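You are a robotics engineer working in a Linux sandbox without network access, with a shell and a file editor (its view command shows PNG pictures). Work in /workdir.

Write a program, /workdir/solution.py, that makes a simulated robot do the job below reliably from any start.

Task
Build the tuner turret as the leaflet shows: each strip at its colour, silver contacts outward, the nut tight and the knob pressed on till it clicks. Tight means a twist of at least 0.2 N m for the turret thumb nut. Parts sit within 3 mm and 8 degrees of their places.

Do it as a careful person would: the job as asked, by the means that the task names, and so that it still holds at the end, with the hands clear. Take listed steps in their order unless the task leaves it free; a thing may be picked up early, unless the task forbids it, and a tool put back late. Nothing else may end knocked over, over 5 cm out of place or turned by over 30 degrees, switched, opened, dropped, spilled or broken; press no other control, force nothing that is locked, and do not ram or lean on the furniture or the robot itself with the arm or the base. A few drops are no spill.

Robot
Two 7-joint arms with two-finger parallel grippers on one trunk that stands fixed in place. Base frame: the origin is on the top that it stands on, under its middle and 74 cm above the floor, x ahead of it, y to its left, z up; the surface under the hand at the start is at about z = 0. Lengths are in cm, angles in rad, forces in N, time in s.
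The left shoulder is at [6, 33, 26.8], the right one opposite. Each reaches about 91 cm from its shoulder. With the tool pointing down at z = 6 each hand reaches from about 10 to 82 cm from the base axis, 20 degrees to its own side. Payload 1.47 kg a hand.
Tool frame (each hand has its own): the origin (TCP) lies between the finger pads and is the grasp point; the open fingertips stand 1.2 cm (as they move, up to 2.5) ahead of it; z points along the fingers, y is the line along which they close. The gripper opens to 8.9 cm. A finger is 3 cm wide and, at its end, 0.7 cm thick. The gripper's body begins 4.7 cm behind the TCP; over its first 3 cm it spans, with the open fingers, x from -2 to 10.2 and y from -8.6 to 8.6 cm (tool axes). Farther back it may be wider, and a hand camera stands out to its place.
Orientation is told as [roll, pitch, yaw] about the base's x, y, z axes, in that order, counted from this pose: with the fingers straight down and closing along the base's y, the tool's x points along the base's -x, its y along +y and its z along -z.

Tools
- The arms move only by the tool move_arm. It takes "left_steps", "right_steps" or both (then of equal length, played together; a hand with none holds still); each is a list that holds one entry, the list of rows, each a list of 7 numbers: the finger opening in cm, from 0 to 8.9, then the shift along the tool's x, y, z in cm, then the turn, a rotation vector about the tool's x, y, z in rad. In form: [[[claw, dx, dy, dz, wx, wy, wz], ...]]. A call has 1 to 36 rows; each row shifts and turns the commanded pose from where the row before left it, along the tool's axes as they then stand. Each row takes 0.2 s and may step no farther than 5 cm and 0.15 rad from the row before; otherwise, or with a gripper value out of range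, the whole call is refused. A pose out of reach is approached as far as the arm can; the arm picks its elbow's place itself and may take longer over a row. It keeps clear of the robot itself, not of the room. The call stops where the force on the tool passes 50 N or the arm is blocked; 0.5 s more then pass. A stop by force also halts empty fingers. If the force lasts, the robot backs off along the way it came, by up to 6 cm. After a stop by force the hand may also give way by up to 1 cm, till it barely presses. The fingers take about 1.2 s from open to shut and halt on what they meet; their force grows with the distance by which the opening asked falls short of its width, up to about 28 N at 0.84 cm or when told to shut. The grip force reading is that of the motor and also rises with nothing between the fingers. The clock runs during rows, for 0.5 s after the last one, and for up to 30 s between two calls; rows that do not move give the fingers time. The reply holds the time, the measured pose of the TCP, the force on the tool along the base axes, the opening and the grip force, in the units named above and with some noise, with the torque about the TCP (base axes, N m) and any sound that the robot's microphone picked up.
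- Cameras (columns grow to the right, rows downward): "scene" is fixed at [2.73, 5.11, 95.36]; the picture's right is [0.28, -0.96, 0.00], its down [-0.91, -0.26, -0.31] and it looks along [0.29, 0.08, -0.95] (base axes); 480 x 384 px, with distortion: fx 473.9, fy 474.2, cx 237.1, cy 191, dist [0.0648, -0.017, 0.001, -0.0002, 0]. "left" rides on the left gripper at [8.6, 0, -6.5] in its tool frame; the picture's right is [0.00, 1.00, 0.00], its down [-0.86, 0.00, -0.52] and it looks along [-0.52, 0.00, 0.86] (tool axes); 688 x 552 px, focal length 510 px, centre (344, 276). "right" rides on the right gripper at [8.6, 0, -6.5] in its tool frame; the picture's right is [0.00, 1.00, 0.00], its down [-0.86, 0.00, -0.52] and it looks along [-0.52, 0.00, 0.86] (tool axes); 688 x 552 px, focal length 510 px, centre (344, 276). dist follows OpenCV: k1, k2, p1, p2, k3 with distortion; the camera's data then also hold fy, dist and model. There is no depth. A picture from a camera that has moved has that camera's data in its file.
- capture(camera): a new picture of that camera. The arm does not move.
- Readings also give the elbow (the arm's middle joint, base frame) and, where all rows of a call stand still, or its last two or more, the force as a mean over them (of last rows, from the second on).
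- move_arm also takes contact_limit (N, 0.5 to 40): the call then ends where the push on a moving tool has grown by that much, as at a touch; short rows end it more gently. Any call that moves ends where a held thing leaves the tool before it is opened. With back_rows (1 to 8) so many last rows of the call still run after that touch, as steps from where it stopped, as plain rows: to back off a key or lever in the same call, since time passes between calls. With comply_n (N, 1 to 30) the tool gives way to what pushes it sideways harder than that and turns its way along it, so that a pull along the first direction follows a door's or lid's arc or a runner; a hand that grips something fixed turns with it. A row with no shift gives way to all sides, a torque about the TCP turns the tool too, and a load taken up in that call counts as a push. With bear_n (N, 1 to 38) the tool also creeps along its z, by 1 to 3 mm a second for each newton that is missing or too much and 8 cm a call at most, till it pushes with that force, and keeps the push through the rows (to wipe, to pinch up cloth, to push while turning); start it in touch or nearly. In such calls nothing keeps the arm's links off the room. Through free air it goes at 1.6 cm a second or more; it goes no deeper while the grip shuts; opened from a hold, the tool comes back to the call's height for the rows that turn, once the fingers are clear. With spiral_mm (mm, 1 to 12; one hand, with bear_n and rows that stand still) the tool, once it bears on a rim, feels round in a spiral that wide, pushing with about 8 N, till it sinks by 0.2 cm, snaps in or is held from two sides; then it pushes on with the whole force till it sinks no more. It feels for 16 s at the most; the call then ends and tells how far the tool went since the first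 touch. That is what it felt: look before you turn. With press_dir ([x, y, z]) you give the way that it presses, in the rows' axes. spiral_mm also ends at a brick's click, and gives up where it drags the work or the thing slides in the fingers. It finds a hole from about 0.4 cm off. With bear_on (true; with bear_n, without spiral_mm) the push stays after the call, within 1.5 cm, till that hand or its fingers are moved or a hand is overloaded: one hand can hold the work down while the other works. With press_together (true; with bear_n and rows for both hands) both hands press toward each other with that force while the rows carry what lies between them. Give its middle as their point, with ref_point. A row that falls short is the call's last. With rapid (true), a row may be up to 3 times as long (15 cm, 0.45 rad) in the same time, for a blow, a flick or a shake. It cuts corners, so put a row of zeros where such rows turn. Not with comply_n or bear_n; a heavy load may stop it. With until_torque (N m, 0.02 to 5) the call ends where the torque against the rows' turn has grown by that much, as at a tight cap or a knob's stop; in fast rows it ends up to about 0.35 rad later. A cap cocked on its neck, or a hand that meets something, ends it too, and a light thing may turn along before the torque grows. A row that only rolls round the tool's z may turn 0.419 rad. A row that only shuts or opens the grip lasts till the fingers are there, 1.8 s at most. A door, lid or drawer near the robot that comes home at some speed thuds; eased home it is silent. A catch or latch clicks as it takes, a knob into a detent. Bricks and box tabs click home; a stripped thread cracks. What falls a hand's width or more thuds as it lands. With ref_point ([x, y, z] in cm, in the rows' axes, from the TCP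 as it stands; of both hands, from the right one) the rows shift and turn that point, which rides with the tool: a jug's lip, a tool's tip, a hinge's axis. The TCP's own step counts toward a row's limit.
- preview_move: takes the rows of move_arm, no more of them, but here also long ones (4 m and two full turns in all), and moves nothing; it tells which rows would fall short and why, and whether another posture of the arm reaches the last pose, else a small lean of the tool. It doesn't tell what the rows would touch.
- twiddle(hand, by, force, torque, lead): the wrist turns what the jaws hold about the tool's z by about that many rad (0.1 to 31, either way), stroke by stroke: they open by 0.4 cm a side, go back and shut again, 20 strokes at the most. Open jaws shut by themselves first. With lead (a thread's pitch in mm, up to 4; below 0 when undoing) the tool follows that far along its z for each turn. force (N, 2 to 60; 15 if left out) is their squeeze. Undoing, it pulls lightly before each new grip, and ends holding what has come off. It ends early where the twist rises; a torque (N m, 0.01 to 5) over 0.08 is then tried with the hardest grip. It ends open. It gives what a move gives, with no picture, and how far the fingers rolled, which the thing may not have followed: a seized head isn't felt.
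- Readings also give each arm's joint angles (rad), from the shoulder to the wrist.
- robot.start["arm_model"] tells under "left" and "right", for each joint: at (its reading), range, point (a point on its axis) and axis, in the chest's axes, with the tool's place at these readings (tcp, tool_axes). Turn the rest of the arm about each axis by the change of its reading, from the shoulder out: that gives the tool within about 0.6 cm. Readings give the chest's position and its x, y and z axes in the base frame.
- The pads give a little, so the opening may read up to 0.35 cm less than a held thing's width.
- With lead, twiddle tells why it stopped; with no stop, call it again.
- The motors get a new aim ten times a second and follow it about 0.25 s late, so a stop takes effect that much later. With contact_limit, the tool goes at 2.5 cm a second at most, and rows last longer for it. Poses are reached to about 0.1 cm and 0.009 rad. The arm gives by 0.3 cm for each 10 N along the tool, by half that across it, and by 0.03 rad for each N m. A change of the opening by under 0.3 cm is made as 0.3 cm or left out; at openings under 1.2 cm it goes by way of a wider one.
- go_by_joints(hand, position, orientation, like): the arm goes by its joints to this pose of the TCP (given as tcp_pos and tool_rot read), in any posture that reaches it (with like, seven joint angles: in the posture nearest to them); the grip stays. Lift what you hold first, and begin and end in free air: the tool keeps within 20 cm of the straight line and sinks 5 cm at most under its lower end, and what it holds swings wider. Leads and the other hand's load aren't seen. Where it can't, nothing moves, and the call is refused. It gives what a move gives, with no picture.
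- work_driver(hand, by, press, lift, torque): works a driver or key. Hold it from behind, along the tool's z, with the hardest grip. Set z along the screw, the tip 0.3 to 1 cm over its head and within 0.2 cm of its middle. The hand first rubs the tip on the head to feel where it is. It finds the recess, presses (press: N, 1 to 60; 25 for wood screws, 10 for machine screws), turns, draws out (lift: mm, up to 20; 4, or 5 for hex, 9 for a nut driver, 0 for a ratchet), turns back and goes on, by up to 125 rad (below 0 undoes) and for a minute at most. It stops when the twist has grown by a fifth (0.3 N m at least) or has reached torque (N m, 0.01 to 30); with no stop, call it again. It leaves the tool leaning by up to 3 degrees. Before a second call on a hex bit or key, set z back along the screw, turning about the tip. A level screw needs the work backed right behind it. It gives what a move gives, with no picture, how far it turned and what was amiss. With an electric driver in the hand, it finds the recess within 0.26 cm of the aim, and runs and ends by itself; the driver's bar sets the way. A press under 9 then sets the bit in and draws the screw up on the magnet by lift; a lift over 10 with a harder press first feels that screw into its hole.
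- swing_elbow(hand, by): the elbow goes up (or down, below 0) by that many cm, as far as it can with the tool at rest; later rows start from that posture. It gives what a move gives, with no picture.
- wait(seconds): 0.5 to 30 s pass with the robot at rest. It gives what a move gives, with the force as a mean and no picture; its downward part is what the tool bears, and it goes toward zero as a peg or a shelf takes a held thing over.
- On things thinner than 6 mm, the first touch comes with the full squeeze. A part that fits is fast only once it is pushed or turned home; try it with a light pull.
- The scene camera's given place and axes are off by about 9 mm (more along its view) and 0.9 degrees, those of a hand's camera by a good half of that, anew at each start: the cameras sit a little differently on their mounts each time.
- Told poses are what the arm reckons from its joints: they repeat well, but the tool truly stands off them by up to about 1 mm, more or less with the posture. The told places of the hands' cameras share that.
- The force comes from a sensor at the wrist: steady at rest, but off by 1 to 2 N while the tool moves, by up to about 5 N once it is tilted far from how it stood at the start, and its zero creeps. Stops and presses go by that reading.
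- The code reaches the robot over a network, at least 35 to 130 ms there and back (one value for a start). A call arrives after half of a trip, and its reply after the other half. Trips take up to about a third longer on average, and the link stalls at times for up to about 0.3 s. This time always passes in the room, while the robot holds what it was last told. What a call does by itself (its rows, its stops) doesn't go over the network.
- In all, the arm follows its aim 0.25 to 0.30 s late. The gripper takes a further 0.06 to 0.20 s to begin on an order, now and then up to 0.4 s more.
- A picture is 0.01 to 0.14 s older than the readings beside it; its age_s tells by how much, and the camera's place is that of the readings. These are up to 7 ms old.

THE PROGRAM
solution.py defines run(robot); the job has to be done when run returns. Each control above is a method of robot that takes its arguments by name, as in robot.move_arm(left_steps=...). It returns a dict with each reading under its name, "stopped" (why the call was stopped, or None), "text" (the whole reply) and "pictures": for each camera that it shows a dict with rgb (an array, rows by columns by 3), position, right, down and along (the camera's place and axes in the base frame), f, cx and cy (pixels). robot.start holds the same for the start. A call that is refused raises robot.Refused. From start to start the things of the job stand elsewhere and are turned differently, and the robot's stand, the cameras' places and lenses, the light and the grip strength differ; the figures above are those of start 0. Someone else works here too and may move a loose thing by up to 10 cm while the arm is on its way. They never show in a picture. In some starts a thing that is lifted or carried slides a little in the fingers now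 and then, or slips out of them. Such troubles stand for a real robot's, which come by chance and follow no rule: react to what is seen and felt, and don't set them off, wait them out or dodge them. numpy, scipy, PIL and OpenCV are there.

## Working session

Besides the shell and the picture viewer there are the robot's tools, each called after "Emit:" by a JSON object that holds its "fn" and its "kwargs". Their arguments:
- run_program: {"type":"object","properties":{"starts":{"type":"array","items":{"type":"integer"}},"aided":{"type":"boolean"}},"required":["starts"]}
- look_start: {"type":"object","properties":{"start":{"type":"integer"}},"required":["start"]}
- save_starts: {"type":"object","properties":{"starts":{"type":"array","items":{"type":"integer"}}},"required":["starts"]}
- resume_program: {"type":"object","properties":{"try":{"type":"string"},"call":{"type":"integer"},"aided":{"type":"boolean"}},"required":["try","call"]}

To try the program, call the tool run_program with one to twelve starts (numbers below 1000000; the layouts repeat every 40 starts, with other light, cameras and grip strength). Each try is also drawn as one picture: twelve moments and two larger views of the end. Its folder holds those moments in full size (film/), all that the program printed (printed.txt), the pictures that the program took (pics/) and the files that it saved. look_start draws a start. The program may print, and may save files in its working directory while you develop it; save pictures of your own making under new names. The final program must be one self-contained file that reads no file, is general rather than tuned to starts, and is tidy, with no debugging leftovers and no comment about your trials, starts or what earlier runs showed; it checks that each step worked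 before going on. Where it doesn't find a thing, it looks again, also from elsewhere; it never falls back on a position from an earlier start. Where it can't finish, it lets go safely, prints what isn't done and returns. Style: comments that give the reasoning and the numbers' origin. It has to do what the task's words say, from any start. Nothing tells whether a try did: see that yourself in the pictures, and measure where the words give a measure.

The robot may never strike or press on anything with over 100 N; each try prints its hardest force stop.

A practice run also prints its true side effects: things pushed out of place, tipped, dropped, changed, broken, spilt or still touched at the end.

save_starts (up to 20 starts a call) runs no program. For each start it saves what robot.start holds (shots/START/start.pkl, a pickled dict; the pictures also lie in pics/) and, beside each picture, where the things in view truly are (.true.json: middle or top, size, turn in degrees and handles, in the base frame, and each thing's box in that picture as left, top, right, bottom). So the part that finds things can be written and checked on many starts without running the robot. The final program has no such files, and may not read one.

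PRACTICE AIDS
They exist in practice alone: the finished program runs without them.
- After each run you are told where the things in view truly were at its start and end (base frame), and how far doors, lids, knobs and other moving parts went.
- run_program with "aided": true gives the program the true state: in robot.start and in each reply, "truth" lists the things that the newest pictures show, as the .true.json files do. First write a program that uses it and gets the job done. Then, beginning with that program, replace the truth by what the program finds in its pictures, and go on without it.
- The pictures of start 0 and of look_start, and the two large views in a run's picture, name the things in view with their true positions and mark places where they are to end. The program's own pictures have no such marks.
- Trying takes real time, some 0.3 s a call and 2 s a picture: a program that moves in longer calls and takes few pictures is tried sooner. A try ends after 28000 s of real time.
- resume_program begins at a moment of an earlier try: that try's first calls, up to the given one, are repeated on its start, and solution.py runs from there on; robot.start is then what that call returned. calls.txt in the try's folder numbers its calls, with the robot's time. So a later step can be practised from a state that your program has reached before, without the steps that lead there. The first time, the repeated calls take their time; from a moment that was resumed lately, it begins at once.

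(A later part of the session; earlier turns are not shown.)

```bash
cd /workdir && cat src/g_task.py
```

```text
# ---------------------------------------------------------------------------------------------
# The job.
# ---------------------------------------------------------------------------------------------

FINGER = 2.5                # the fingertips stand this far ahead of the TCP when nearly shut
CARRY = TRAVEL_FLOOR + 0.5  # height of a carried thing's underside
SLOT_RADIUS = 3.3           # from the spindle to the middle of a seated strip's head
YAWS = np.arange(12) * PI / 6
# Close to its own column an arm only gets there with the hand leaning.
PITCHES = ((0.0,), (-0.17, 0.17), (-0.3, 0.3), (-0.45, 0.45), (-0.6, 0.6))
# Before they are screwed or pressed home, these two rest higher than their seats.
REST = {NUT: 14.0, KNOB: 14.95}
TIGHT = 0.27                # N m; the task asks for 0.2, and the pads slip on the nut at about 0.33


def grasp_pose(thing, place, yaw, pitch):
    """The tool pose that holds the thing at this place.

    A leaning finger, 3 cm wide, dips one corner; the low parts are taken near that corner."""
    R = tool_axes(yaw, pitch)
    x = np.clip(-3 * pitch, -0.9, 0.9) if isinstance(thing, Part) else 0.0
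    return place + (thing.tips + (1.5 - abs(x)) * abs(np.sin(pitch))) * UP - R @ [x, 0, FINGER], R


def approach(thing, yaw, pitch):
    """The way to a thing on the bench, for 1 cm up: along the fingers, which gets under the mast's beam.
    Only a strip has to leave its socket straight up."""
    along = tool_axes(yaw, pitch)[:, 2]
    return along / along[2] if isinstance(thing, Part) else UP


def way_down(place, way_up=UP):
    """Places on a straight line from carrying height to this one."""
    return [place + height * way_up for height in np.linspace(CARRY - place[2], 0, 4)]


def descent(thing, place, yaw, pitch, way_up=UP):
    return [grasp_pose(thing, point, yaw, pitch) for point in way_down(place, way_up)]


class Hold:
    """How a thing sits in a hand: its underside and its axes in the tool's frame."""

    def __init__(self, thing, hand, tool):
        self.thing, self.hand = thing, hand
        self.origin = thing.place, thing.yaw
        self.offset, self.axes = (thing.place - tool[0]) @ tool[1], tool[1].T @ turn(2, thing.yaw)

    def tool_pose(self, place, yaw):
        R = turn(2, yaw) @ self.axes.T
        return place - R @ self.offset, R

    def underside(self, tool):
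        return tool[0] + tool[1] @ self.offset

    def balls(self):
        points = np.vstack([circle(self.thing.radius, z, 4)[0] for z in np.arange(0.4, self.thing.height, 2)])
        return np.c_[self.offset + points @ self.axes.T, np.full(len(points), 0.4)]


class Job:
    def __init__(self, robot):
        self.rig = Rig(robot)
        self.strips = [Strip(slot) for slot in range(12)]
        self.drum = self.block = None       # x, y and yaw
        self.sockets = None                 # the one that each strip stands in
        self.drums = {}                     # the drum as each calibrated arm reckons it, up to 0.2 cm apart
        self.views = []                     # of the whole bench
        self.done = []

    # ----- Getting to know the bench -----

    def look_at(self, target, distance, yaws, slant, hands=None):
        """A picture of `target` toward one of these yaws, or None if no hand gets there."""
        rig = self.rig
        stop = rig.travel((rig.stops(hands or self.drums or HANDS,
                                     {(yaw, spin): [look_pose(target, distance, yaw, slant, spin)]
                                      for yaw in yaws for spin in spins}, 8.9, cost=spins[-1])
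                           for spins in ((0.0,), (-0.8, 0.8), (-1.6, 1.6), (-2.6, 2.6))), 8.9)
        return stop and rig.look(stop.hand)

    def more_views(self):
        """Yields pictures of the bench piece by piece, for a thing that hasn't been found yet."""
        for x in (22, 6, 38):
            for y in self.rig.wall - np.array([46, 68, 24]):
                view = self.look_at(np.array([x, y, 0]), 40, YAWS, 0.25)
                if view:
                    yield view

    def find(self, name, finder):
        """What the finder makes of the pictures of the bench; more are taken until it succeeds."""
        for extra in chain([[]], ([view] for view in self.more_views())):
            self.views += extra
            found = finder(self.views)
            if found is not None:
                return found
        raise Trouble(f"the {name} wasn't found")

    def prepare(self):
        rig = self.rig
        wall = find_wall(rig.view("left", rig.robot.start["pictures"]["left"]))
        rig.wall = wall or SHOULDER["left"][1] + 15         # while unseen, as close as the arm allows
        tag("survey")
        for hand, y in (("right", -12), ("right", 14), ("left", min(rig.wall - 20, 48))):
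            view = self.look_at(np.array([26, y, 0]), 48, (0.5, -0.5, 0, PI / 2, -PI / 2), 0.0, [hand])
            self.views += [view] if view else []
        rig.wall = wall or self.find("wall", lambda views: find_wall(views[-1]))
        self.drum = self.find("drum", find_drum)
        leaflets = find_leaflets(*bench_map(self.views))
        if leaflets:
            rig.solids = {f"leaflet {k}": solid for k, solid in enumerate(leaflets)}
        # Other jobs stand to the right, with a leaflet each and a picture tube 20 cm tall.
        rig.solids["neighbours"] = Solid(self.drum[:2] + [40, -100], LEAFLET_TOP, half=(46, 50))
        tag("cal")
        for hand in HANDS:
            self.calibrate(hand)
        if not self.drums:
            raise Trouble("no camera made out the drum")
        rig.solids.update(spindle=Solid(self.drum, SPINDLE_TOP, radius=0.3, gap=0.0), drum=Solid(self.drum, 9.7, radius=4.5),
                          base=Solid(self.drum, 1.4, half=(6.8, 6.8), yaw=self.drum[2]))
        self.block = self.find("block of strips", lambda views: find_block(views, rig.wall))
        tag("block")
        self.read_block()

    def calibrate(self, hand):
        """Looks at the drum from all round, with the tool upright as it will be at work."""
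        rig, views = self.rig, []
        stops = rig.stops([hand], {k: [(at_height(self.drum, 21.5) + 2 * heading(yaw), tool_axes(yaw))]
                                   for k, yaw in enumerate(YAWS)}, 6.0)
        sides = np.unique([stop.choice for stop in stops if stop.cost < AWKWARD])
        for count in (4, 3) if len(sides) >= 4 else ():
            for side in sides[np.linspace(4 - count, len(sides), count, endpoint=False).astype(int)]:
                if rig.travel([[stop for stop in stops if stop.choice == side]], 6.0):
                    views.append(rig.look(hand))
            # A view from straight above tells a shift of the camera from a tilt.
            if rig.travel([rig.stops([hand], {(yaw, side): [look_pose(at_height(self.drum, 0) + side * heading(yaw + PI / 2), 30, yaw)]
                                              for yaw in YAWS[sides] for side in (-5, 5)}, 6.0)], 6.0):
                views.append(rig.look(hand))
            drum, support = calibrate(views, self.drum) if len(views) >= 4 else (None, 0)
            if support > 0.5:
                self.drum = self.drums[hand] = drum
                return

    def read_block(self):
        """Looks at the strips twice, from their front or back, so that no glare falsifies a colour."""
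        sides = self.block[2] + np.array([0, PI])
        looks = (self.look_at(at_height(self.block, 5), 30, sides + offset, CAMERA_TILT) for offset in (0.25, -0.25, 0.0, 0.4, -0.4))
        views = list(islice(filter(None, looks), 2))
        if not views:
            raise Trouble("the strips can't be seen from close by")
        block = np.mean([align_block(view, self.block) for view in views], 0)
        block, self.sockets = read_block(views, block)
        self.place_block(block)

    def place_block(self, block):
        self.block = block
        self.rig.solids["block"] = Solid(block, HEAD_TOP, half=BLOCK_HALF, yaw=block[2])
        for strip, socket in zip(self.strips, self.sockets):
            strip.place = at_height(block, HEAD_TOP - strip.height) + turn(2, block[2]) @ SOCKETS[socket]
            strip.yaw = block[2]

    def follow_block(self, strip):
        """Looks for the block anew, with this strip and the later ones still in it."""
        for distance, slant in ((40, 0.2), (50, 0.0)):
            view = self.look_at(at_height(self.block, 3), distance, YAWS, slant)
            block = view and find_block([view], self.rig.wall, self.sockets[strip.slot:], self.block[2])
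            if block is not None:
                self.place_block(block)
                return

    def search(self, part, views):
        """Finds a part in these pictures, else round its last place, else anywhere on the bench."""
        last = part.place
        gone = [place for other in PARTS[:PARTS.index(part)] for place in other.misses + [other.place]]    # old pictures show them

        def doubt(place):
            # The job's parts are laid out within 33 cm of the drum; a part that was moved is within 10 of where it was.
            astray = abs(place[1] - self.drum[1]) - 33 if last is None else norm(place - last[:2]) - 12
            return np.clip(0.03 * astray, 0, 0.3) + 0.3 * sum(norm(place - spot[:2]) < 1.5 for spot in part.misses + gone)

        nearby = (self.look_at(last, 36, YAWS[k:k + 4], 0.3) for k in (0, 4, 8) if last is not None)
        best = -1, None, None
        for batch in chain([views], ([view] for view in chain(nearby, self.more_views()) if view)):
            for view in batch:
                for score, place in spot_part(view, part):
                    if score - doubt(place) > best[0]:
                        best = score - doubt(place), at_height(place, 0), view
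            if best[0] > 0.62:
                break
        log("search", part.name, best[:2])
        if best[0] < 0.3:
            raise Trouble(f"the {part.name} wasn't found")
        _, part.place, part.view = best

    # ----- Taking a thing -----

    def seats(self, thing):
        """Where the thing belongs, and the yaws at which it may be put there."""
        if isinstance(thing, Strip):
            angle = self.drum[2] + SLOT_ANGLES[thing.slot]
            return at_height(self.drum, thing.seat) + SLOT_RADIUS * heading(angle), [angle]
        return at_height(self.drum, thing.seat), YAWS

    def grasps(self, thing, hands, goal, goal_yaws):
        """Yields tiers of stops over the thing from which it can be taken and brought to `goal`."""
        rig, strip = self.rig, isinstance(thing, Strip)
        # A strip fits between its neighbours only when it is held by its flanks.
        turns = (PI, 0.0) if strip else YAWS
        crowding = {angle: 0.0 if strip else 20 * clutter(thing.view, thing, angle) for angle in turns}
        for pitches in PITCHES:
            tier = []
            for hand, pitch in product(hands, pitches):
                starts = rig.stops([hand], {angle: descent(thing, thing.place, thing.yaw + angle, pitch,
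                                                           approach(thing, angle, pitch)) for angle in turns},
                                   thing.width + 1.8, cost=3 * abs(pitch))
                ends = rig.stops([hand] if starts else [],
                                 {angle: descent(thing, goal, goal_yaws[0] + angle, pitch) for angle in turns}, thing.width + 1)
                for start in starts:
                    onward = [end for end in ends if end.choice == start.choice or not strip]
                    if onward:
                        costs = toil(start.posture, np.array([end.posture for end in onward])) + [end.cost for end in onward]
                        tier.append(start._replace(cost=start.cost + costs.min() - 1 + crowding[start.choice],
                                                   choice=(thing.yaw + start.choice, pitch)))
            yield tier

    def locate(self, thing, view):
        """Corrects the thing's place by a close look."""
        if isinstance(thing, Strip):
            place = find_head(view, thing.place, thing.yaw)
        else:
            place = find_part(view, thing, thing.place)
        if place is None:
            thing.misses.append(thing.place)
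            raise Setback(f"the {thing.name} isn't where it was")
        thing.place = at_height(place, thing.place[2])
        compare(thing)

    def take(self, thing, stop):
        """Takes the thing from this stop above it."""
        rig, hand = self.rig, stop.hand
        log("take", thing.name, hand, stop.choice, thing.place)
        rig.way_up = approach(thing, *stop.choice)
        heights = (9.5,) if isinstance(thing, Strip) else (CARRY, 6.0)
        for height in heights if hand in self.drums else ():
            rig.glide(hand, *grasp_pose(thing, thing.place + height * rig.way_up, *stop.choice))
            self.locate(thing, rig.look(hand))
        rig.glide(hand, *grasp_pose(thing, thing.place + 2.5 * rig.way_up, *stop.choice))
        rig.glide(hand, *grasp_pose(thing, thing.place, *stop.choice), step=0.5, contact_limit=6)
        if norm(rig.pose(hand)[0] - grasp_pose(thing, thing.place, *stop.choice)[0]) > 0.3:
            rig.shunned.append(stop)
            raise Setback(f"the fingers met something over the {thing.name}")
        hold = Hold(thing, hand, rig.aim[hand])
        if abs(rig.grip(hand, 0.0) - thing.width) > 0.3:
            raise Setback(f"the fingers missed the {thing.name}")
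        rig.holds[hand] = hold
        rig.rise(hand)
        return hold

    def fetch(self, thing):
        """Takes the thing with a hand that can also fit it."""
        rig, claw = self.rig, thing.width + 1.8
        stop = rig.travel(self.grasps(thing, self.drums, *self.seats(thing)), claw)
        if stop:
            return self.take(thing, stop)
        if isinstance(thing, Part):
            # Either hand may first bring it out to a free spot in the middle, where both get at it.
            spot, view = self.free_spot(), self.look_at(thing.place, 28, YAWS, 0.35)
            if spot is not None and view:
                self.locate(thing, view)
                stop = rig.travel(self.grasps(thing, HANDS, spot, YAWS), claw)
            if stop:
                self.put_down(self.take(thing, stop), spot, YAWS)
                raise Setback(f"the {thing.name} has to be taken anew")
        raise Trouble(f"no arm reaches the {thing.name}")

    # ----- Putting it somewhere -----

    def carry(self, hold, place, yaws):
        """Brings the thing over a place; returns the yaw at which it got there, or None."""
        rig = self.rig
        stop = rig.travel([rig.stops([hold.hand], {yaw: [hold.tool_pose(point, yaw) for point in way_down(place)] for yaw in yaws})])
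        return stop and stop.choice

    def sink(self, hold, place, yaw, slack):
        """Lowers the thing to a place, feeling for the hole where it sticks; tells whether it got there."""
        rig, hand = self.rig, hold.hand
        rig.glide(hand, *hold.tool_pose(place - 0.3 * UP, yaw), step=0.3, contact_limit=5)
        for feel in ({}, {"spiral_mm": 3}, {"spiral_mm": 3}, None):
            there = hold.underside(rig.pose(hand))[2] < place[2] + slack
            if there or feel is None:
                return there
            rig.rows(hand, [[0.0, *STILL]] * 3, bear_n=4, press_dir=(-hold.axes[:, 2]).tolist(), **feel)

    def let_go(self, hold):
        self.rig.holds.pop(hold.hand, None)
        self.rig.grip(hold.hand, hold.thing.width + 1.0)
        self.rig.rise(hold.hand)

    def free_spot(self):
        """A place near the middle of the bench with 6 cm of bare bench round it, well off anything tall."""
        free = cv2.distanceTransform(bench_map(self.views)[0].astype(np.uint8), cv2.DIST_L2, 5) * MAP_STEP > 6
        for solid in self.rig.solids.values():
            free &= solid.distance(MAP + 3 * UP) > 9 if solid.top > 3 else True
        return MAP[free][norm(MAP[free] - [30, 5, 0]).argmin()] if free.any() else None

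    def put_back(self, hold):
        place, yaw = hold.origin
        if isinstance(hold.thing, Strip):
            self.put_down(hold, place, [yaw])
        else:
            spot = self.free_spot()
            self.put_down(hold, place if spot is None else spot, YAWS)

    def put_down(self, hold, place, yaws):
        """Sets a part on the bench or a strip into a socket."""
        rig, strip = self.rig, isinstance(hold.thing, Strip)
        yaw = self.carry(hold, place, yaws)
        if yaw is None:
            raise Trouble(f"the {hold.thing.name} can't be put down")
        rig.glide(hold.hand, *hold.tool_pose(place + 3.5 * UP, yaw))
        self.sink(hold, place, yaw, 1.2 if strip else 1.0)
        self.let_go(hold)
        hold.thing.place, hold.thing.yaw = place, yaw if strip else 0.0

    def insert(self, hold):
        """Puts a strip into its slot or a part on the spindle."""
        rig, thing, hand = self.rig, hold.thing, hold.hand
        seat, yaws = self.seats(thing)
        # A strip is let go 1.4 cm early, before the fingers meet its neighbours' heads, and slides home.
        rim, gap, depth = (DRUM_TOP, 3.5, thing.seat + 1.7) if isinstance(thing, Strip) else (
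            SPINDLE_TOP, 0.6, REST.get(thing, thing.seat))
        yaw = self.carry(hold, seat, yaws)
        for _ in range(0 if yaw is None else 3):
            # Looking at the drum from the very posture of the fitting takes out the arm's own error.
            view = rig.look(hand)
            compare(thing, hold, rig.pose(hand))
            place = seat + at_height(sight_drum(view, self.drums[hand]) - self.drum[:2], 0)
            rig.glide(hand, *hold.tool_pose(at_height(place, rim + gap), yaw), step=1.5)
            try:
                home = self.sink(hold, at_height(place, depth), yaw, 0.7)
            except Slip as slip:
                if slip.place[2] > rim - 0.8:
                    raise
                home = True                 # once in the slot or on the spindle, it can only slide down
            if home:
                tool = rig.pose(hand)
                self.let_go(hold)
                return tool
            rig.rise(hand)
        self.put_back(hold)
        raise Setback(f"the {thing.name} didn't go into place")

    def fit(self, thing):
        rig = self.rig
        if isinstance(thing, Part):
            self.search(thing, self.views)
        for _ in range(8):
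            try:
                hold = self.fetch(thing)
                tool = self.insert(hold)
                if thing is STAR:
                    self.true_star(hold.hand, tool)
                elif isinstance(thing, Strip):
                    self.check_strip(thing, hold.hand, tool)
                return
            except Setback as setback:
                reason = setback
                log("SETBACK", setback, getattr(setback, "place", ""))
                if isinstance(setback, Slip) and isinstance(thing, Part):
                    thing.place = at_height(setback.place, 0)
            if rig.claw[rig.busy] < thing.width + 1:
                rig.grip(rig.busy, thing.width + 1.0)
            rig.rise(rig.busy)
            if isinstance(thing, Part):
                self.search(thing, [rig.look(rig.busy)])
            else:
                self.follow_block(thing)
        raise Trouble(reason)

    # ----- Finishing touches -----

    def check_strip(self, strip, hand, tool):
        """Looks whether the strip, let go from the pose `tool`, slid home, and pushes it there if not."""
        rig, (seat, (yaw,)) = self.rig, self.seats(strip)
        rig.swivel(hand, 0.4)               # else the spindle may hide the head
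        view = rig.look(hand)
        lift = head_lift(view, seat + at_height(sight_drum(view, self.drums[hand]) - self.drum[:2], 0), yaw)
        log("lift", lift)
        if lift < 0.35:
            return
        # Shut fingertips that lean meet the head at its edge, 0.6 cm off its middle.
        along = tool[1][:, 2]
        home = seat + (strip.height + 0.6 * norm(along[:2]) / -along[2]) * UP - FINGER * along
        rig.grip(hand, 0.0)
        rig.glide(hand, home + 3 * UP, tool[1])
        rig.glide(hand, home - 0.1 * UP, step=0.3, contact_limit=10)
        stuck = rig.pose(hand)[0][2] > home[2] + 0.25
        rig.rise(hand)
        if stuck:
            raise Trouble(f"the {strip.name} doesn't go all the way into its slot")

    def true_star(self, hand, tool):
        """Turns the star till its teeth point at the strips. Its hub has flats, so any grip turns it a
        little, but not one from the pose `tool` in which it was let go."""
        rig, seat = self.rig, at_height(self.drums[hand], STAR.seat)
        for _ in range(4):
            pose, support = fit_star(rig.look(hand), seat)
            off = wrap(pose[2] - self.drum[2], PI / 6)
            log("star", support, np.degrees(off))
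            if abs(off) < 0.05:
                return
            rig.glide(hand, tool[0] + 2 * UP, tool[1])
            rig.glide(hand, tool[0] + 0.05 * UP, step=0.5, contact_limit=6)
            rig.grip(hand, 0.0)
            tool = seat + turn(2, -off) @ (tool[0] - seat), turn(2, -off) @ tool[1]
            rig.glide(hand, tool[0] + 0.05 * UP, tool[1])
            rig.grip(hand, STAR.width + 1.0)
            rig.rise(hand)
        raise Trouble("the detent star doesn't stay in line with the strips")

    def over_spindle(self, thing, height, claw, rolls):
        """Brings an upright hand over the spindle, with room to go down to the thing at `height` and to
        roll by one of `rolls`. Returns the hand, its yaw, that roll and the spindle's place."""
        rig, place = self.rig, at_height(self.drum, height)
        stop = rig.travel((rig.stops(self.drums, {(yaw, roll): descent(thing, place, yaw, 0.0) for yaw in YAWS}, claw, k, roll)
                           for k, roll in enumerate(rolls)), claw)
        if stop is None:
            raise Trouble(f"no hand gets straight over the {thing.name}")
        return stop.hand, *stop.choice, sight_drum(rig.look(stop.hand), self.drums[stop.hand])

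    def tighten(self):
        """Runs the nut down its six turns with a light grip, then pulls it tight with the hardest."""
        rig, claw, height = self.rig, NUT.width + 1.2, REST[NUT]
        hand, yaw, roll, centre = self.over_spindle(NUT, NUT.seat, claw, (2.4, 1.2))
        wanted, firm, seated = TIGHT, 0, False
        for _ in range(int(55 / roll) + 10):
            rig.glide(hand, *grasp_pose(NUT, at_height(centre, height), yaw, 0.0), claw=claw, step=1.0)
            if not seated:
                seated = rig.call("twiddle", hand=hand, by=roll, force=15, torque=0.08, lead=1.25)["stopped"]
                rig.aim[hand] = rig.pose(hand)
                height = max(NUT.seat, height - 0.125 * roll / (2 * PI))
                continue
            rig.grip(hand, 0.0)
            # The torque is counted from the grip's own, so it has to be reached three times.
            if rig.rows(hand, [[0.0, 0, 0, 0, 0, 0, 0.05]] * 20, until_torque=wanted)["stopped"]:
                firm += 1
            else:
                wanted, seated = max(0.23, wanted - 0.02), firm > 0
            rig.grip(hand, claw)
            if firm == 3:
                break
        rig.rise(hand)
        if firm < 3:
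            raise Trouble("the thumb nut didn't get tight")

    def press_knob(self):
        """Presses on the middle of the knob with the fingers shut, harder each time, until it clicks."""
        rig = self.rig
        hand, _, _, centre = self.over_spindle(KNOB, KNOB.seat + KNOB.height - KNOB.tips, 0.0, (0.0,))
        rig.glide(hand, at_height(centre, KNOB.seat + KNOB.height - 0.3 + FINGER), step=0.2, contact_limit=4)
        clicked = any("heard: snap" in rig.rows(hand, [[0.0, *STILL]] * 15, bear_n=force)["text"] for force in (28, 33, 38))
        rig.rise(hand)
        if not clicked:
            raise Trouble("the knob didn't click")

    def build(self):
        """The leaflet's steps: the strips by their numbers, then the stack on the spindle."""
        self.prepare()
        for thing in self.strips + PARTS:
            tag(thing.name)
            self.fit(thing)
            if thing is NUT:
                self.tighten()
            if thing is KNOB:
                self.press_knob()
            self.done.append(thing)
            self.rig.shunned.clear()

    def withdraw(self):
        """Puts down what a hand still holds, and takes the arms out of the way."""
        rig = self.rig
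        for hold in list(rig.holds.values()):
            try:
                self.put_back(hold)
            except Trouble:                 # then straight down, onto whatever is there
                place = rig.aim[hold.hand][0] - hold.underside(rig.aim[hold.hand])[2] * UP
                rig.holds.pop(hold.hand, None)
                rig.glide(hold.hand, place, step=0.5, contact_limit=4)
                self.let_go(hold)
        for hand in HANDS:
            rig.rise(hand)
            rig.park(hand)


def run(robot):
    job = Job(robot)
    try:
        job.build()
    except Trouble as trouble:
        print(f"Stopped: {trouble}. Not done:", ", ".join(thing.name for thing in job.strips + PARTS if thing not in job.done))
    try:
        job.withdraw()
    except Trouble as trouble:
        print(f"The arms aren't put away: {trouble}.")
```

```bash
cd /workdir && cat src/e_find.py
```

```text
# ---------------------------------------------------------------------------------------------
# The things of the job and how they are found. Sizes were measured in close pictures.
# ---------------------------------------------------------------------------------------------

# Channels 2 to 13, as they follow each other clockwise round the drum.
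COLOURS = {"red": (190, 45, 45), "orange": (225, 120, 35), "yellow": (225, 195, 45), "green": (45, 140, 65),
           "blue": (40, 85, 190), "purple": (115, 55, 165), "grey": (135, 140, 145), "white": (230, 230, 225),
           "brown": (105, 65, 40), "black": (30, 30, 32), "pink": (230, 130, 175), "teal": (35, 160, 160)}
STRIPS = list(COLOURS)
SLOT_ANGLES = -np.arange(12) * PI / 6       # from the red slot, whose direction is the drum's yaw
DOTS, PATCHES = (2.2, 7.88), (5.6, 1.35)    # radius and height of the drum's two rings of colours
DRUM_TOP, SPINDLE_TOP = 7.85, 16.2
DRUM_BODY = [(4.55, 1.5, 7.6), (0.75, 7.9, 9.7), (0.48, 7.9, 16.3)]
_SECTOR = joined(circle(0.41, DOTS[1], 12, DOTS[0]), rectangle(PATCHES[0], 0, PATCHES[1], 0.805, 1.005, 3),
                 rectangle(3.51, 0, DRUM_TOP, 0.44, 0.64, 2))
DRUM_EDGES = joined(*(placed(_SECTOR, 0, R) for R in turn(2, SLOT_ANGLES)))

# The part of the bench that the arms can work on, as a map with squares of MAP_STEP.
MAP_STEP = 0.2
MAP = grid(64, MAP_STEP)[90:485] + [30, 18, 0]


def hue(rgb):
    """Two numbers for a colour's hue and strength; glare, which adds white, hardly turns them."""
    rgb = np.asarray(rgb, np.float32)
    red, green, blue = rgb[..., 0], rgb[..., 1], rgb[..., 2]
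    return np.stack([red - green, 0.58 * (red + green) - 1.15 * blue], -1) / (rgb.mean(-1, keepdims=True) + 40)


def ring_scores(view, area, ring, yaws):
    """How well a ring of the twelve colours fits at each yaw and each square of a map."""
    radius, z = ring
    pixels = view.pixels(area + z * UP)
    seen = cv2.blur(hue(view.sample(pixels)) * view.shows(pixels)[..., None], (3, 3))
    power = (seen ** 2).sum(-1)
    wanted = hue(list(COLOURS.values()))
    wanted = (wanted - wanted.mean(0)) / np.linalg.norm(wanted - wanted.mean(0))
    step, scores = area[1, 0, 0] - area[0, 0, 0], []
    for yaw in yaws:
        match, total = 0, 0.1
        for colour, angle in zip(wanted, yaw + SLOT_ANGLES):
            shift = tuple(-np.round(radius * heading(angle)[:2] / step).astype(int))
            match, total = match + np.roll(seen @ colour, shift, (0, 1)), total + np.roll(power, shift, (0, 1))
        scores.append(np.maximum(match / np.sqrt(total), 0))
    return np.array(scores, np.float32)


def find_drum(views):
    """The drum's rough place and yaw, or None. Both rings have to agree: the leaflet shows one, too."""
    yaws, total = np.arange(36) * PI / 18, 0
    for view in views:
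        dots, patches = (np.array([cv2.dilate(s, np.ones((7, 7))) for s in ring_scores(view, MAP, ring, yaws)])
                         for ring in (DOTS, PATCHES))
        total = total + (dots * patches) ** 2
    total = np.array([cv2.blur(s, (7, 7)) for s in total])
    k, i, j = np.unravel_index(total.argmax(), total.shape)
    log("drum score", total.max())
    return np.r_[MAP[i, j, :2], yaws[k]] if total.max() > 0.12 else None


def drum_model(drum, view, cover=()):
    centre = at_height(drum, 0)
    points, tangents = placed(DRUM_EDGES, centre, turn(2, drum[2]))
    return points, tangents, ~hidden(points, view.camera()[0], centre, DRUM_BODY + list(cover))


def calibrate(views, drum):
    """Finds how a hand's camera sits, and the drum's exact pose, from views all round the drum."""
    lens, doubt = views[0].lens, np.array([2, 2, 0.2, 0.5, 0.5, 0.5, 0.01, 0.01, 0.01])
    area, sightings = grid(9, 0.1) + at_height(drum, 0), []
    for view in views:
        for ring in (DOTS, PATCHES):
            scores = cv2.GaussianBlur(ring_scores(view, area, ring, [drum[2]])[0], (0, 0), 2)[65:-65, 65:-65]
            if scores.max() > 0.55:
                peak = scores > scores.max() - 0.05
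                sightings.append((view, ring[1], view.pixels(area[65:-65, 65:-65][peak].mean(0) + ring[1] * UP)))

    def centre_misses(numbers):
        lens.mount = numbers[3:]
        misses = [(view.pixels(at_height(numbers, z)) - pixel) / 2 for view, z, pixel in sightings]
        return np.concatenate(misses + [(numbers - np.r_[drum, np.zeros(6)]) / doubt])

    def model(numbers, view):
        lens.mount = numbers[3:]
        return drum_model(numbers, view)

    numbers = least_squares(centre_misses, np.r_[drum, np.zeros(6)], loss="soft_l1").x
    log("coarse calibration", len(sightings), numbers)
    # The centres say little of the yaw; the edges do, once it is within about two degrees.
    numbers[2] = max(drum[2] + np.arange(-8, 9) * 0.02, key=lambda yaw: sum(
        sweep(view, *model(np.r_[numbers[:2], yaw, numbers[3:]], view)[:2], np.zeros((1, 3)))[0] for view in views))
    numbers, support = fit(views, model, numbers, (8, 6, 4, 2.5, 2), doubt)
    lens.mount = numbers[3:]
    log("calibration", numbers.round(3).tolist(), support)
    return numbers[:3], support


def sight_drum(view, drum):
    """The drum's x and y as this one view shows them; they differ from `drum` by the arm's own error."""
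    points, tangents, free = drum_model(drum, view)
    shifts = grid(0.25, 0.05).reshape(-1, 3)
    guess = drum[:2] + shifts[sweep(view, points[free], tangents[free], shifts).argmax(), :2]
    place, support = fit([view], lambda xy, v: drum_model(np.r_[xy, drum[2]], v), guess, (2.5, 2))
    log("drum seen", (place - drum[:2]).round(3), round(support, 2))
    return place if support > 0.25 else drum[:2]


def bench_map(views):
    """Which squares of the map some view shows as bare bench, and which as paper."""
    bare = paper = False
    for view in views:
        pixels = view.pixels(MAP)
        shown, colour = view.shows(pixels), view.sample(pixels)
        bare = bare | (shown & (view.sample(pixels, view.bench) > 0.5))
        paper = paper | (shown & (colour.min(-1) > 75) & (norm(hue(colour)) < 0.2))
    bare = cv2.medianBlur(bare.astype(np.uint8), 3) > 0
    return bare, paper & ~bare


def map_values(image, points):
    index = np.round((points[..., :2] - MAP[0, 0, :2]) / MAP_STEP).astype(int)
    return image[np.clip(index[..., 0], 0, image.shape[0] - 1), np.clip(index[..., 1], 0, image.shape[1] - 1)]


LEAFLET_TOP = 30.0          # they are 26.5 cm tall


def find_leaflets(bare, paper):
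    """The leaflets that stand at the back of the bench, as solids, from their bottom edges."""
    paper, found = paper.copy(), []
    depth, along = np.arange(33, 62, 0.4), np.arange(-70, 70, 0.5)
    for _ in range(2):
        best = 0, None, None
        for yaw in np.arange(-0.6, 0.61, 0.02):
            R = turn(2, yaw)
            edge = np.stack(np.broadcast_arrays(depth[:, None], along[None], 0.0), -1) @ R.T + [0, 10, 0]
            hits = (map_values(bare, edge - 0.5 * R[:, 0]) & map_values(paper, edge + 0.5 * R[:, 0])
                    & ~map_values(bare, edge + 7 * R[:, 0]) & (edge[..., 0] > 32))
            k = hits.sum(1).argmax()
            if hits[k].sum() > best[0]:
                best = hits[k].sum(), yaw, edge[k], hits[k]
        if best[0] < (24 if not found else 8):
            break
        _, yaw, edge, hits = best
        # It may go on wherever the bench behind that line wasn't seen to be bare.
        piece = np.cumsum(map_values(bare, edge + 1.5 * heading(yaw)))
        ends = edge[piece == np.bincount(piece[hits]).argmax()][[0, -1]]
        solid = Solid(ends.mean(0) + 15 * heading(yaw), LEAFLET_TOP, half=(15, norm(ends[1] - ends[0]) / 2 + 1), yaw=yaw,
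                      lean=0.42, gap=1.0)
        if solid.half[1] >= 12:
            found.append(solid)
        paper &= solid.distance(MAP) > 2
    return found


# The strips stand in a block, 3 by 4. In their own frame x points to the contacts and z up.
BLOCK_TOP, BLOCK_HALF, HEAD_TOP = 3.0, (7.0, 7.8), 7.3
SOCKETS = np.array([(x, y, 0.0) for x in (-5, 0, 5) for y in (-6, -2, 2, 6)])


def find_block(views, wall, filled=slice(None), facing=None):
    """The block's place and yaw, or None: it is the one wooden thing on the bench. Its outline is the same
    either way round, so the yaw is the one nearest to `facing` if that is known."""
    best = None
    for view in views:
        pixels = view.pixels(MAP + BLOCK_TOP * UP)
        tint, light = view.sample(pixels, view.tint), view.sample(pixels)[..., 1]
        wood = view.shows(pixels) & (tint[..., 0] < -0.14) & (tint[..., 1] > 0.12) & (light > 30) & (MAP[..., 1] < wall - 2)
        wood = cv2.morphologyEx(wood.astype(np.uint8), cv2.MORPH_OPEN, np.ones((3, 3)))
        wood = cv2.morphologyEx(wood, cv2.MORPH_CLOSE, np.ones((7, 7)))
        for contour in cv2.findContours(wood, cv2.RETR_EXTERNAL, cv2.CHAIN_APPROX_SIMPLE)[0]:
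            (j, i), sides, angle = cv2.minAreaRect(contour)
            short, long = np.sort(sides) * MAP_STEP
            full = cv2.contourArea(contour) * MAP_STEP ** 2 / (short * long + 1e-6)
            misfit = abs(short - 2 * BLOCK_HALF[0]) + abs(long - 2 * BLOCK_HALF[1])
            if full > 0.8 and misfit < 4 and (best is None or misfit < best[0]):
                best = misfit, view, MAP[0, 0] + np.array([i, j, 0]) * MAP_STEP, -np.radians(angle)
    if best is None:
        return None
    _, view, centre, yaw = best
    if facing is None:
        return align_block(view, np.r_[centre[:2], yaw], (0, PI / 2))
    return align_block(view, np.r_[centre[:2], facing + wrap(yaw - facing, PI / 2)], filled=filled)


def block_edges(filled):
    heads = [rectangle(x, y, HEAD_TOP, 0.57, 0.57, 3) for x, y, _ in SOCKETS[filled]]
    return joined(rectangle(0, 0, BLOCK_TOP, *BLOCK_HALF, 14), *heads)


def align_block(view, block, turns=(0,), filled=slice(None)):
    """The pose near `block` at which the block's rim and the strips' heads best meet the picture's edges."""
    edges, best = block_edges(filled), (0, block)
    for reach, step, yaws in ((1.5, 0.15, np.add.outer(turns, np.arange(-3, 4) * 0.02).ravel()),
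                              (0.16, 0.04, np.arange(-3, 4) * 0.005)):
        start, shifts, best = best[1], grid(reach, step).reshape(-1, 3), (0, best[1])
        for yaw in yaws:
            scores = sweep(view, *placed(edges, at_height(start, 0), turn(2, start[2] + yaw)), shifts)
            if scores.max() > best[0]:
                best = scores.max(), start + shifts[scores.argmax()] + [0, 0, yaw]
    log("block score", best[0])
    return best[1]


def head_colours(view, block):
    """The colours of the twelve heads' tops, read round the printed numbers, in even light."""
    R, centre = turn(2, block[2]), at_height(block, 0)
    rim = (SOCKETS[:, None] + rectangle(0, 0, HEAD_TOP, 0.45, 0.45, 7)[0]) @ R.T + centre
    wood = (SOCKETS[:, None] + rectangle(0, 0, BLOCK_TOP, 1.6, 1.5, 7)[0]) @ R.T + centre
    light = np.median(view.sample(view.pixels(wood))[..., 1], 1)
    return np.median(view.sample(view.pixels(rim)), 1) * 100 / np.sqrt(light * np.median(light))[:, None]


def copper(view, block):
    """How much redder than their heads the strips' shafts are on the side that this view shows."""
    R, centre = turn(2, block[2]), at_height(block, 0)
    side = np.sign((view.camera()[0] - centre) @ R[:, 0])
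    shafts, heads = ((SOCKETS[:, None] + line((side * x, 0, low), (side * x, 0, high), 12)[0]) @ R.T + centre
                     for x, low, high in ((0.2, 3.2, 4.4), (0.6, 6.3, 7.1)))
    red = [hue(view.sample(view.pixels(points)).mean(1)).sum(-1) for points in (shafts, heads)]
    return side, np.maximum(red[0] - red[1], 0).mean()


def read_block(views, block):
    """From views of its front or back: the block's yaw toward the contacts, and the socket of each colour."""
    # The back of a strip shows its copper coil, with a redness of about 0.5; the front has about 0.1.
    if sum(side * (redness - 0.3) for side, redness in (copper(view, block) for view in views)) > 0:
        block = block + [0, 0, PI]
    wanted, costs = np.array(list(COLOURS.values()), float), 0
    for view in views:
        seen = head_colours(view, block)
        lightness = np.log(wanted.mean(1) + 30)[:, None] - np.log(seen.mean(1) + 30)
        costs = costs + norm(hue(wanted)[:, None] - hue(seen)) ** 2 + 0.5 * (lightness - lightness.mean()) ** 2
    log("block", block, [np.round(copper(view, block), 2) for view in views], linear_sum_assignment(costs)[1])
    return block, linear_sum_assignment(costs)[1]


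class Thing:
    """Something to be fitted. Its place is the middle of its underside."""

    def __init__(self, name, height, radius, width, tips, seat):
        self.name, self.height, self.radius = name, height, radius
        self.width = width      # across it where the fingers take it
        self.tips = tips        # height of the fingertips over its underside
        self.seat = seat        # height of its underside in the finished turret
        self.place, self.yaw = None, 0.0
        self.misses = []        # where it was looked for in vain


class Strip(Thing):
    def __init__(self, slot):
        super().__init__(STRIPS[slot] + " strip", 6.8, 0.6, 1.2, 5.75, 2.8)
        self.slot = slot


class Part(Thing):
    """A round part: upright cylinders (radius, low, high), and the circles (radius, z) seen from above."""

    def __init__(self, name, body, bore, circles, width, tips, seat):
        super().__init__(name, body[-1][2], body[0][0], width, tips, seat)
        self.body, self.bore, self.circles = body, bore, circles
        self.view = None        # the picture in which it was found


PLATE = Part("retaining plate", [(3.0, 0, 0.2), (1.1, 0.2, 1.4)], 0.43, [(3.0, 0.2), (1.1, 1.4), (0.48, 1.4)], 2.15, 0.45, 9.7)
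STAR = Part("detent star", [(2.0, 0, 0.25), (1.0, 0.25, 1.2)], 0.43, [(1.0, 1.2), (0.47, 1.2)], 1.85, 0.45, 11.0)
COLLAR = Part("nylon collar", [(0.8, 0, 1.0)], 0.43, [(0.8, 1.0), (0.44, 1.0)], 1.55, 0.25, 12.2)
NUT = Part("thumb nut", [(1.28, 0.3, 1.3)], 0.4, [(1.27, 1.3), (0.44, 1.3)], 2.6, 0.5, 13.2)
KNOB = Part("knob", [(1.9, 0, 0.2), (1.42, 0.2, 2.0)], 0.0, [(1.9, 0.1), (1.12, 2.0)], 2.9, 0.7, 14.8)
PARTS = [PLATE, STAR, COLLAR, NUT, KNOB]


def toothiness(view, place):
    """How strongly the outline round this place on the bench has the star's twelve teeth."""
    points = np.array([circle(radius, 0.15, 144)[0] for radius in (1.92, 2.0, 2.08)]) + place
    return abs(np.fft.rfft(view.sample(view.pixels(points), view.bench).mean(0))[12]) / 72


def match_part(view, part, place):
    """Slides the part's outline over the bench near `place`: the best score (up to 1) and where."""
    step, centre = 0.07, at_height(place, 0)
    near, eye = grid(part.radius + 1.2, step) + centre, view.camera()[0]
    slack = 0.22 if part is STAR else 0.06 + norm(eye - centre) / view.focal / 2
    inner, outer, around = (hidden(near, eye, centre, [(r + more, low, high) for r, low, high in part.body])
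                            for more in (-slack, slack, slack + 0.45))
    inner &= ~hidden(near, eye, centre, [(part.bore + 0.1, 0, part.height)]) if part.radius > 1 and part.bore else True
    rim = inner & ~hidden(near, eye, centre, [(r - slack - 0.3, low, high) for r, low, high in part.body])
    pixels = view.pixels(grid(part.radius + 1.9, step) + centre)
    bench = np.where(view.shows(pixels), view.sample(pixels, view.bench), 0.5).astype(np.float32)
    in_rim, in_core, beside = (cv2.matchTemplate(bench, np.float32(mask / max(mask.sum(), 1)), cv2.TM_CCORR)
                               for mask in (rim, inner, around & ~outer))
    scores = beside - in_rim - 2 * in_core * (part is not COLLAR)
    peak = np.argwhere(scores > scores.max() - 0.015).mean(0)
    place = centre[:2] + (peak - (np.array(scores.shape) - 1) / 2) * step
    score, toothed = scores.max(), toothiness(view, at_height(place, 0))
    if part is STAR:
        score -= 2 * max(0, 0.3 - toothed)
    if part is KNOB:
        score -= 2 * max(0, toothed - 0.12)
    return score, place


def spot_part(view, part):
    """All that looks like this part in a view, as (score, place)."""
    pixels = view.pixels(MAP + 0.5 * UP)
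    bench = np.where(view.shows(pixels), view.sample(pixels, view.bench), 0.5).astype(np.float32)
    radius = norm(grid(part.radius + 1.2, MAP_STEP))
    inside = (radius > part.bore) & (radius < part.radius)
    around = (radius > part.radius + 0.4) & (radius < part.radius + 1.2)
    scores = cv2.filter2D(bench, -1, around / around.sum() - inside / inside.sum())
    peaks = (scores > 0.42) & (scores == cv2.dilate(scores, np.ones((11, 11))))
    return [match_part(view, part, place) for place in MAP[peaks]]


def clutter(view, part, yaw):
    """The share of the ground under the fingers that isn't bare when they take a part at this yaw."""
    ground = grid(2.4, 0.3).reshape(-1, 3)
    ground = ground[np.abs(ground[:, 0]) < 1.9]
    ground[:, 1] += np.sign(ground[:, 1]) * part.width / 2
    ground = ground @ turn(2, yaw).T + part.place
    pixels = view.pixels(ground)
    itself = hidden(ground, view.camera()[0], part.place, [(r + 0.5, low, high) for r, low, high in part.body])
    return np.mean(view.shows(pixels) & ~itself & (view.sample(pixels, view.bench) < 0.5))


def part_model(part, place, R, view):
    """The part's circles with its underside at `place` and its axes at R."""
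    points, tangents = joined(*(circle(radius, z, 40) for radius, z in part.circles))
    free = ~hidden(points + 0.12 * UP, (view.camera()[0] - place) @ R, np.zeros(3), part.body)
    return (*placed((points, tangents), place, R), free)


def star_edges():
    out, along = circle(1.0, 0.0, 144)
    wave = np.arange(144)[:, None] * PI / 6
    radius, slope = 2.055 + 0.165 * np.cos(wave), -12 * 0.165 * np.sin(wave)
    return radius * out + 0.25 * UP, (radius * along + slope * out) / np.hypot(radius, slope)


def fit_star(view, near):
    """The star's x and y and the yaw of one tooth, and how well they are borne out. Only its edges
    count, for it shines brighter or darker than what is under it as the light falls."""
    edges, shifts, yaws = star_edges(), grid(0.2, 0.05).reshape(-1, 3), np.arange(20) * PI / 120
    scores = np.array([sweep(view, *placed(edges, near, turn(2, yaw)), shifts) for yaw in yaws])
    k, j = np.unravel_index(scores.argmax(), scores.shape)
    return fit([view], lambda pose, _: (*placed(edges, at_height(pose, near[2]), turn(2, pose[2])), True),
               np.r_[(near + shifts[j])[:2], yaws[k]], (3, 2))


def fit_part(view, part, near):
    """Fits an upright part's edges at the height of `near`: its x and y, and how well they are borne out."""
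    if part is STAR:
        pose, support = fit_star(view, near)
        return pose[:2], support
    return fit([view], lambda xy, v: part_model(part, at_height(xy, near[2]), np.eye(3), v), near[:2], (4, 2.5, 2))


def find_part(view, part, near):
    """A close look at a part on the bench: its place, or None if it isn't within 0.7 cm of `near`."""
    score, place = match_part(view, part, near)
    exact, support = fit_part(view, part, at_height(place, 0))
    log("part", part.name, exact, round(score, 2), round(support, 2))
    return at_height(exact if support > 0.3 else place, 0) if score > 0.55 else None


HEAD_EDGES = rectangle(0, 0, 6.65, 0.57, 0.57, 8)       # the top of a strip's head, where its chamfer ends


def find_head(view, near, yaw):
    """The place of an upright strip within 0.4 cm of `near`, or None."""
    # The lower edge of the head's side is part of the outline, or else the top's edges may be taken to lie there.
    x = 0.6 * np.sign((view.camera()[0] - near) @ heading(yaw))
    edges, shifts = joined(HEAD_EDGES, line((x, -0.6, 5.35), (x, 0.6, 5.35), 8)), grid(0.4, 0.05).reshape(-1, 3)
    scores = sweep(view, *placed(edges, near, turn(2, yaw)), shifts) - norm(shifts) ** 2
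    pose, support = fit([view], lambda p, _: (*placed(edges, at_height(p, near[2]), turn(2, p[2])), True),
                        np.r_[(near + shifts[scores.argmax()])[:2], yaw], (2.5, 2), np.array([1, 1, 0.02]))
    log("head", pose - np.r_[near[:2], yaw], round(scores.max(), 2), round(support, 2))
    return pose[:2] if scores.max() > 0.35 else None


def head_lift(view, seat, yaw):
    """How far above its seat a strip stands in its slot."""
    shifts = (np.arange(-0.3, 2.5, 0.05)[:, None, None, None] * UP + grid(0.05, 0.05)).reshape(-1, 3)
    return shifts[sweep(view, *placed(HEAD_EDGES, seat, turn(2, yaw)), shifts).argmax(), 2]
```

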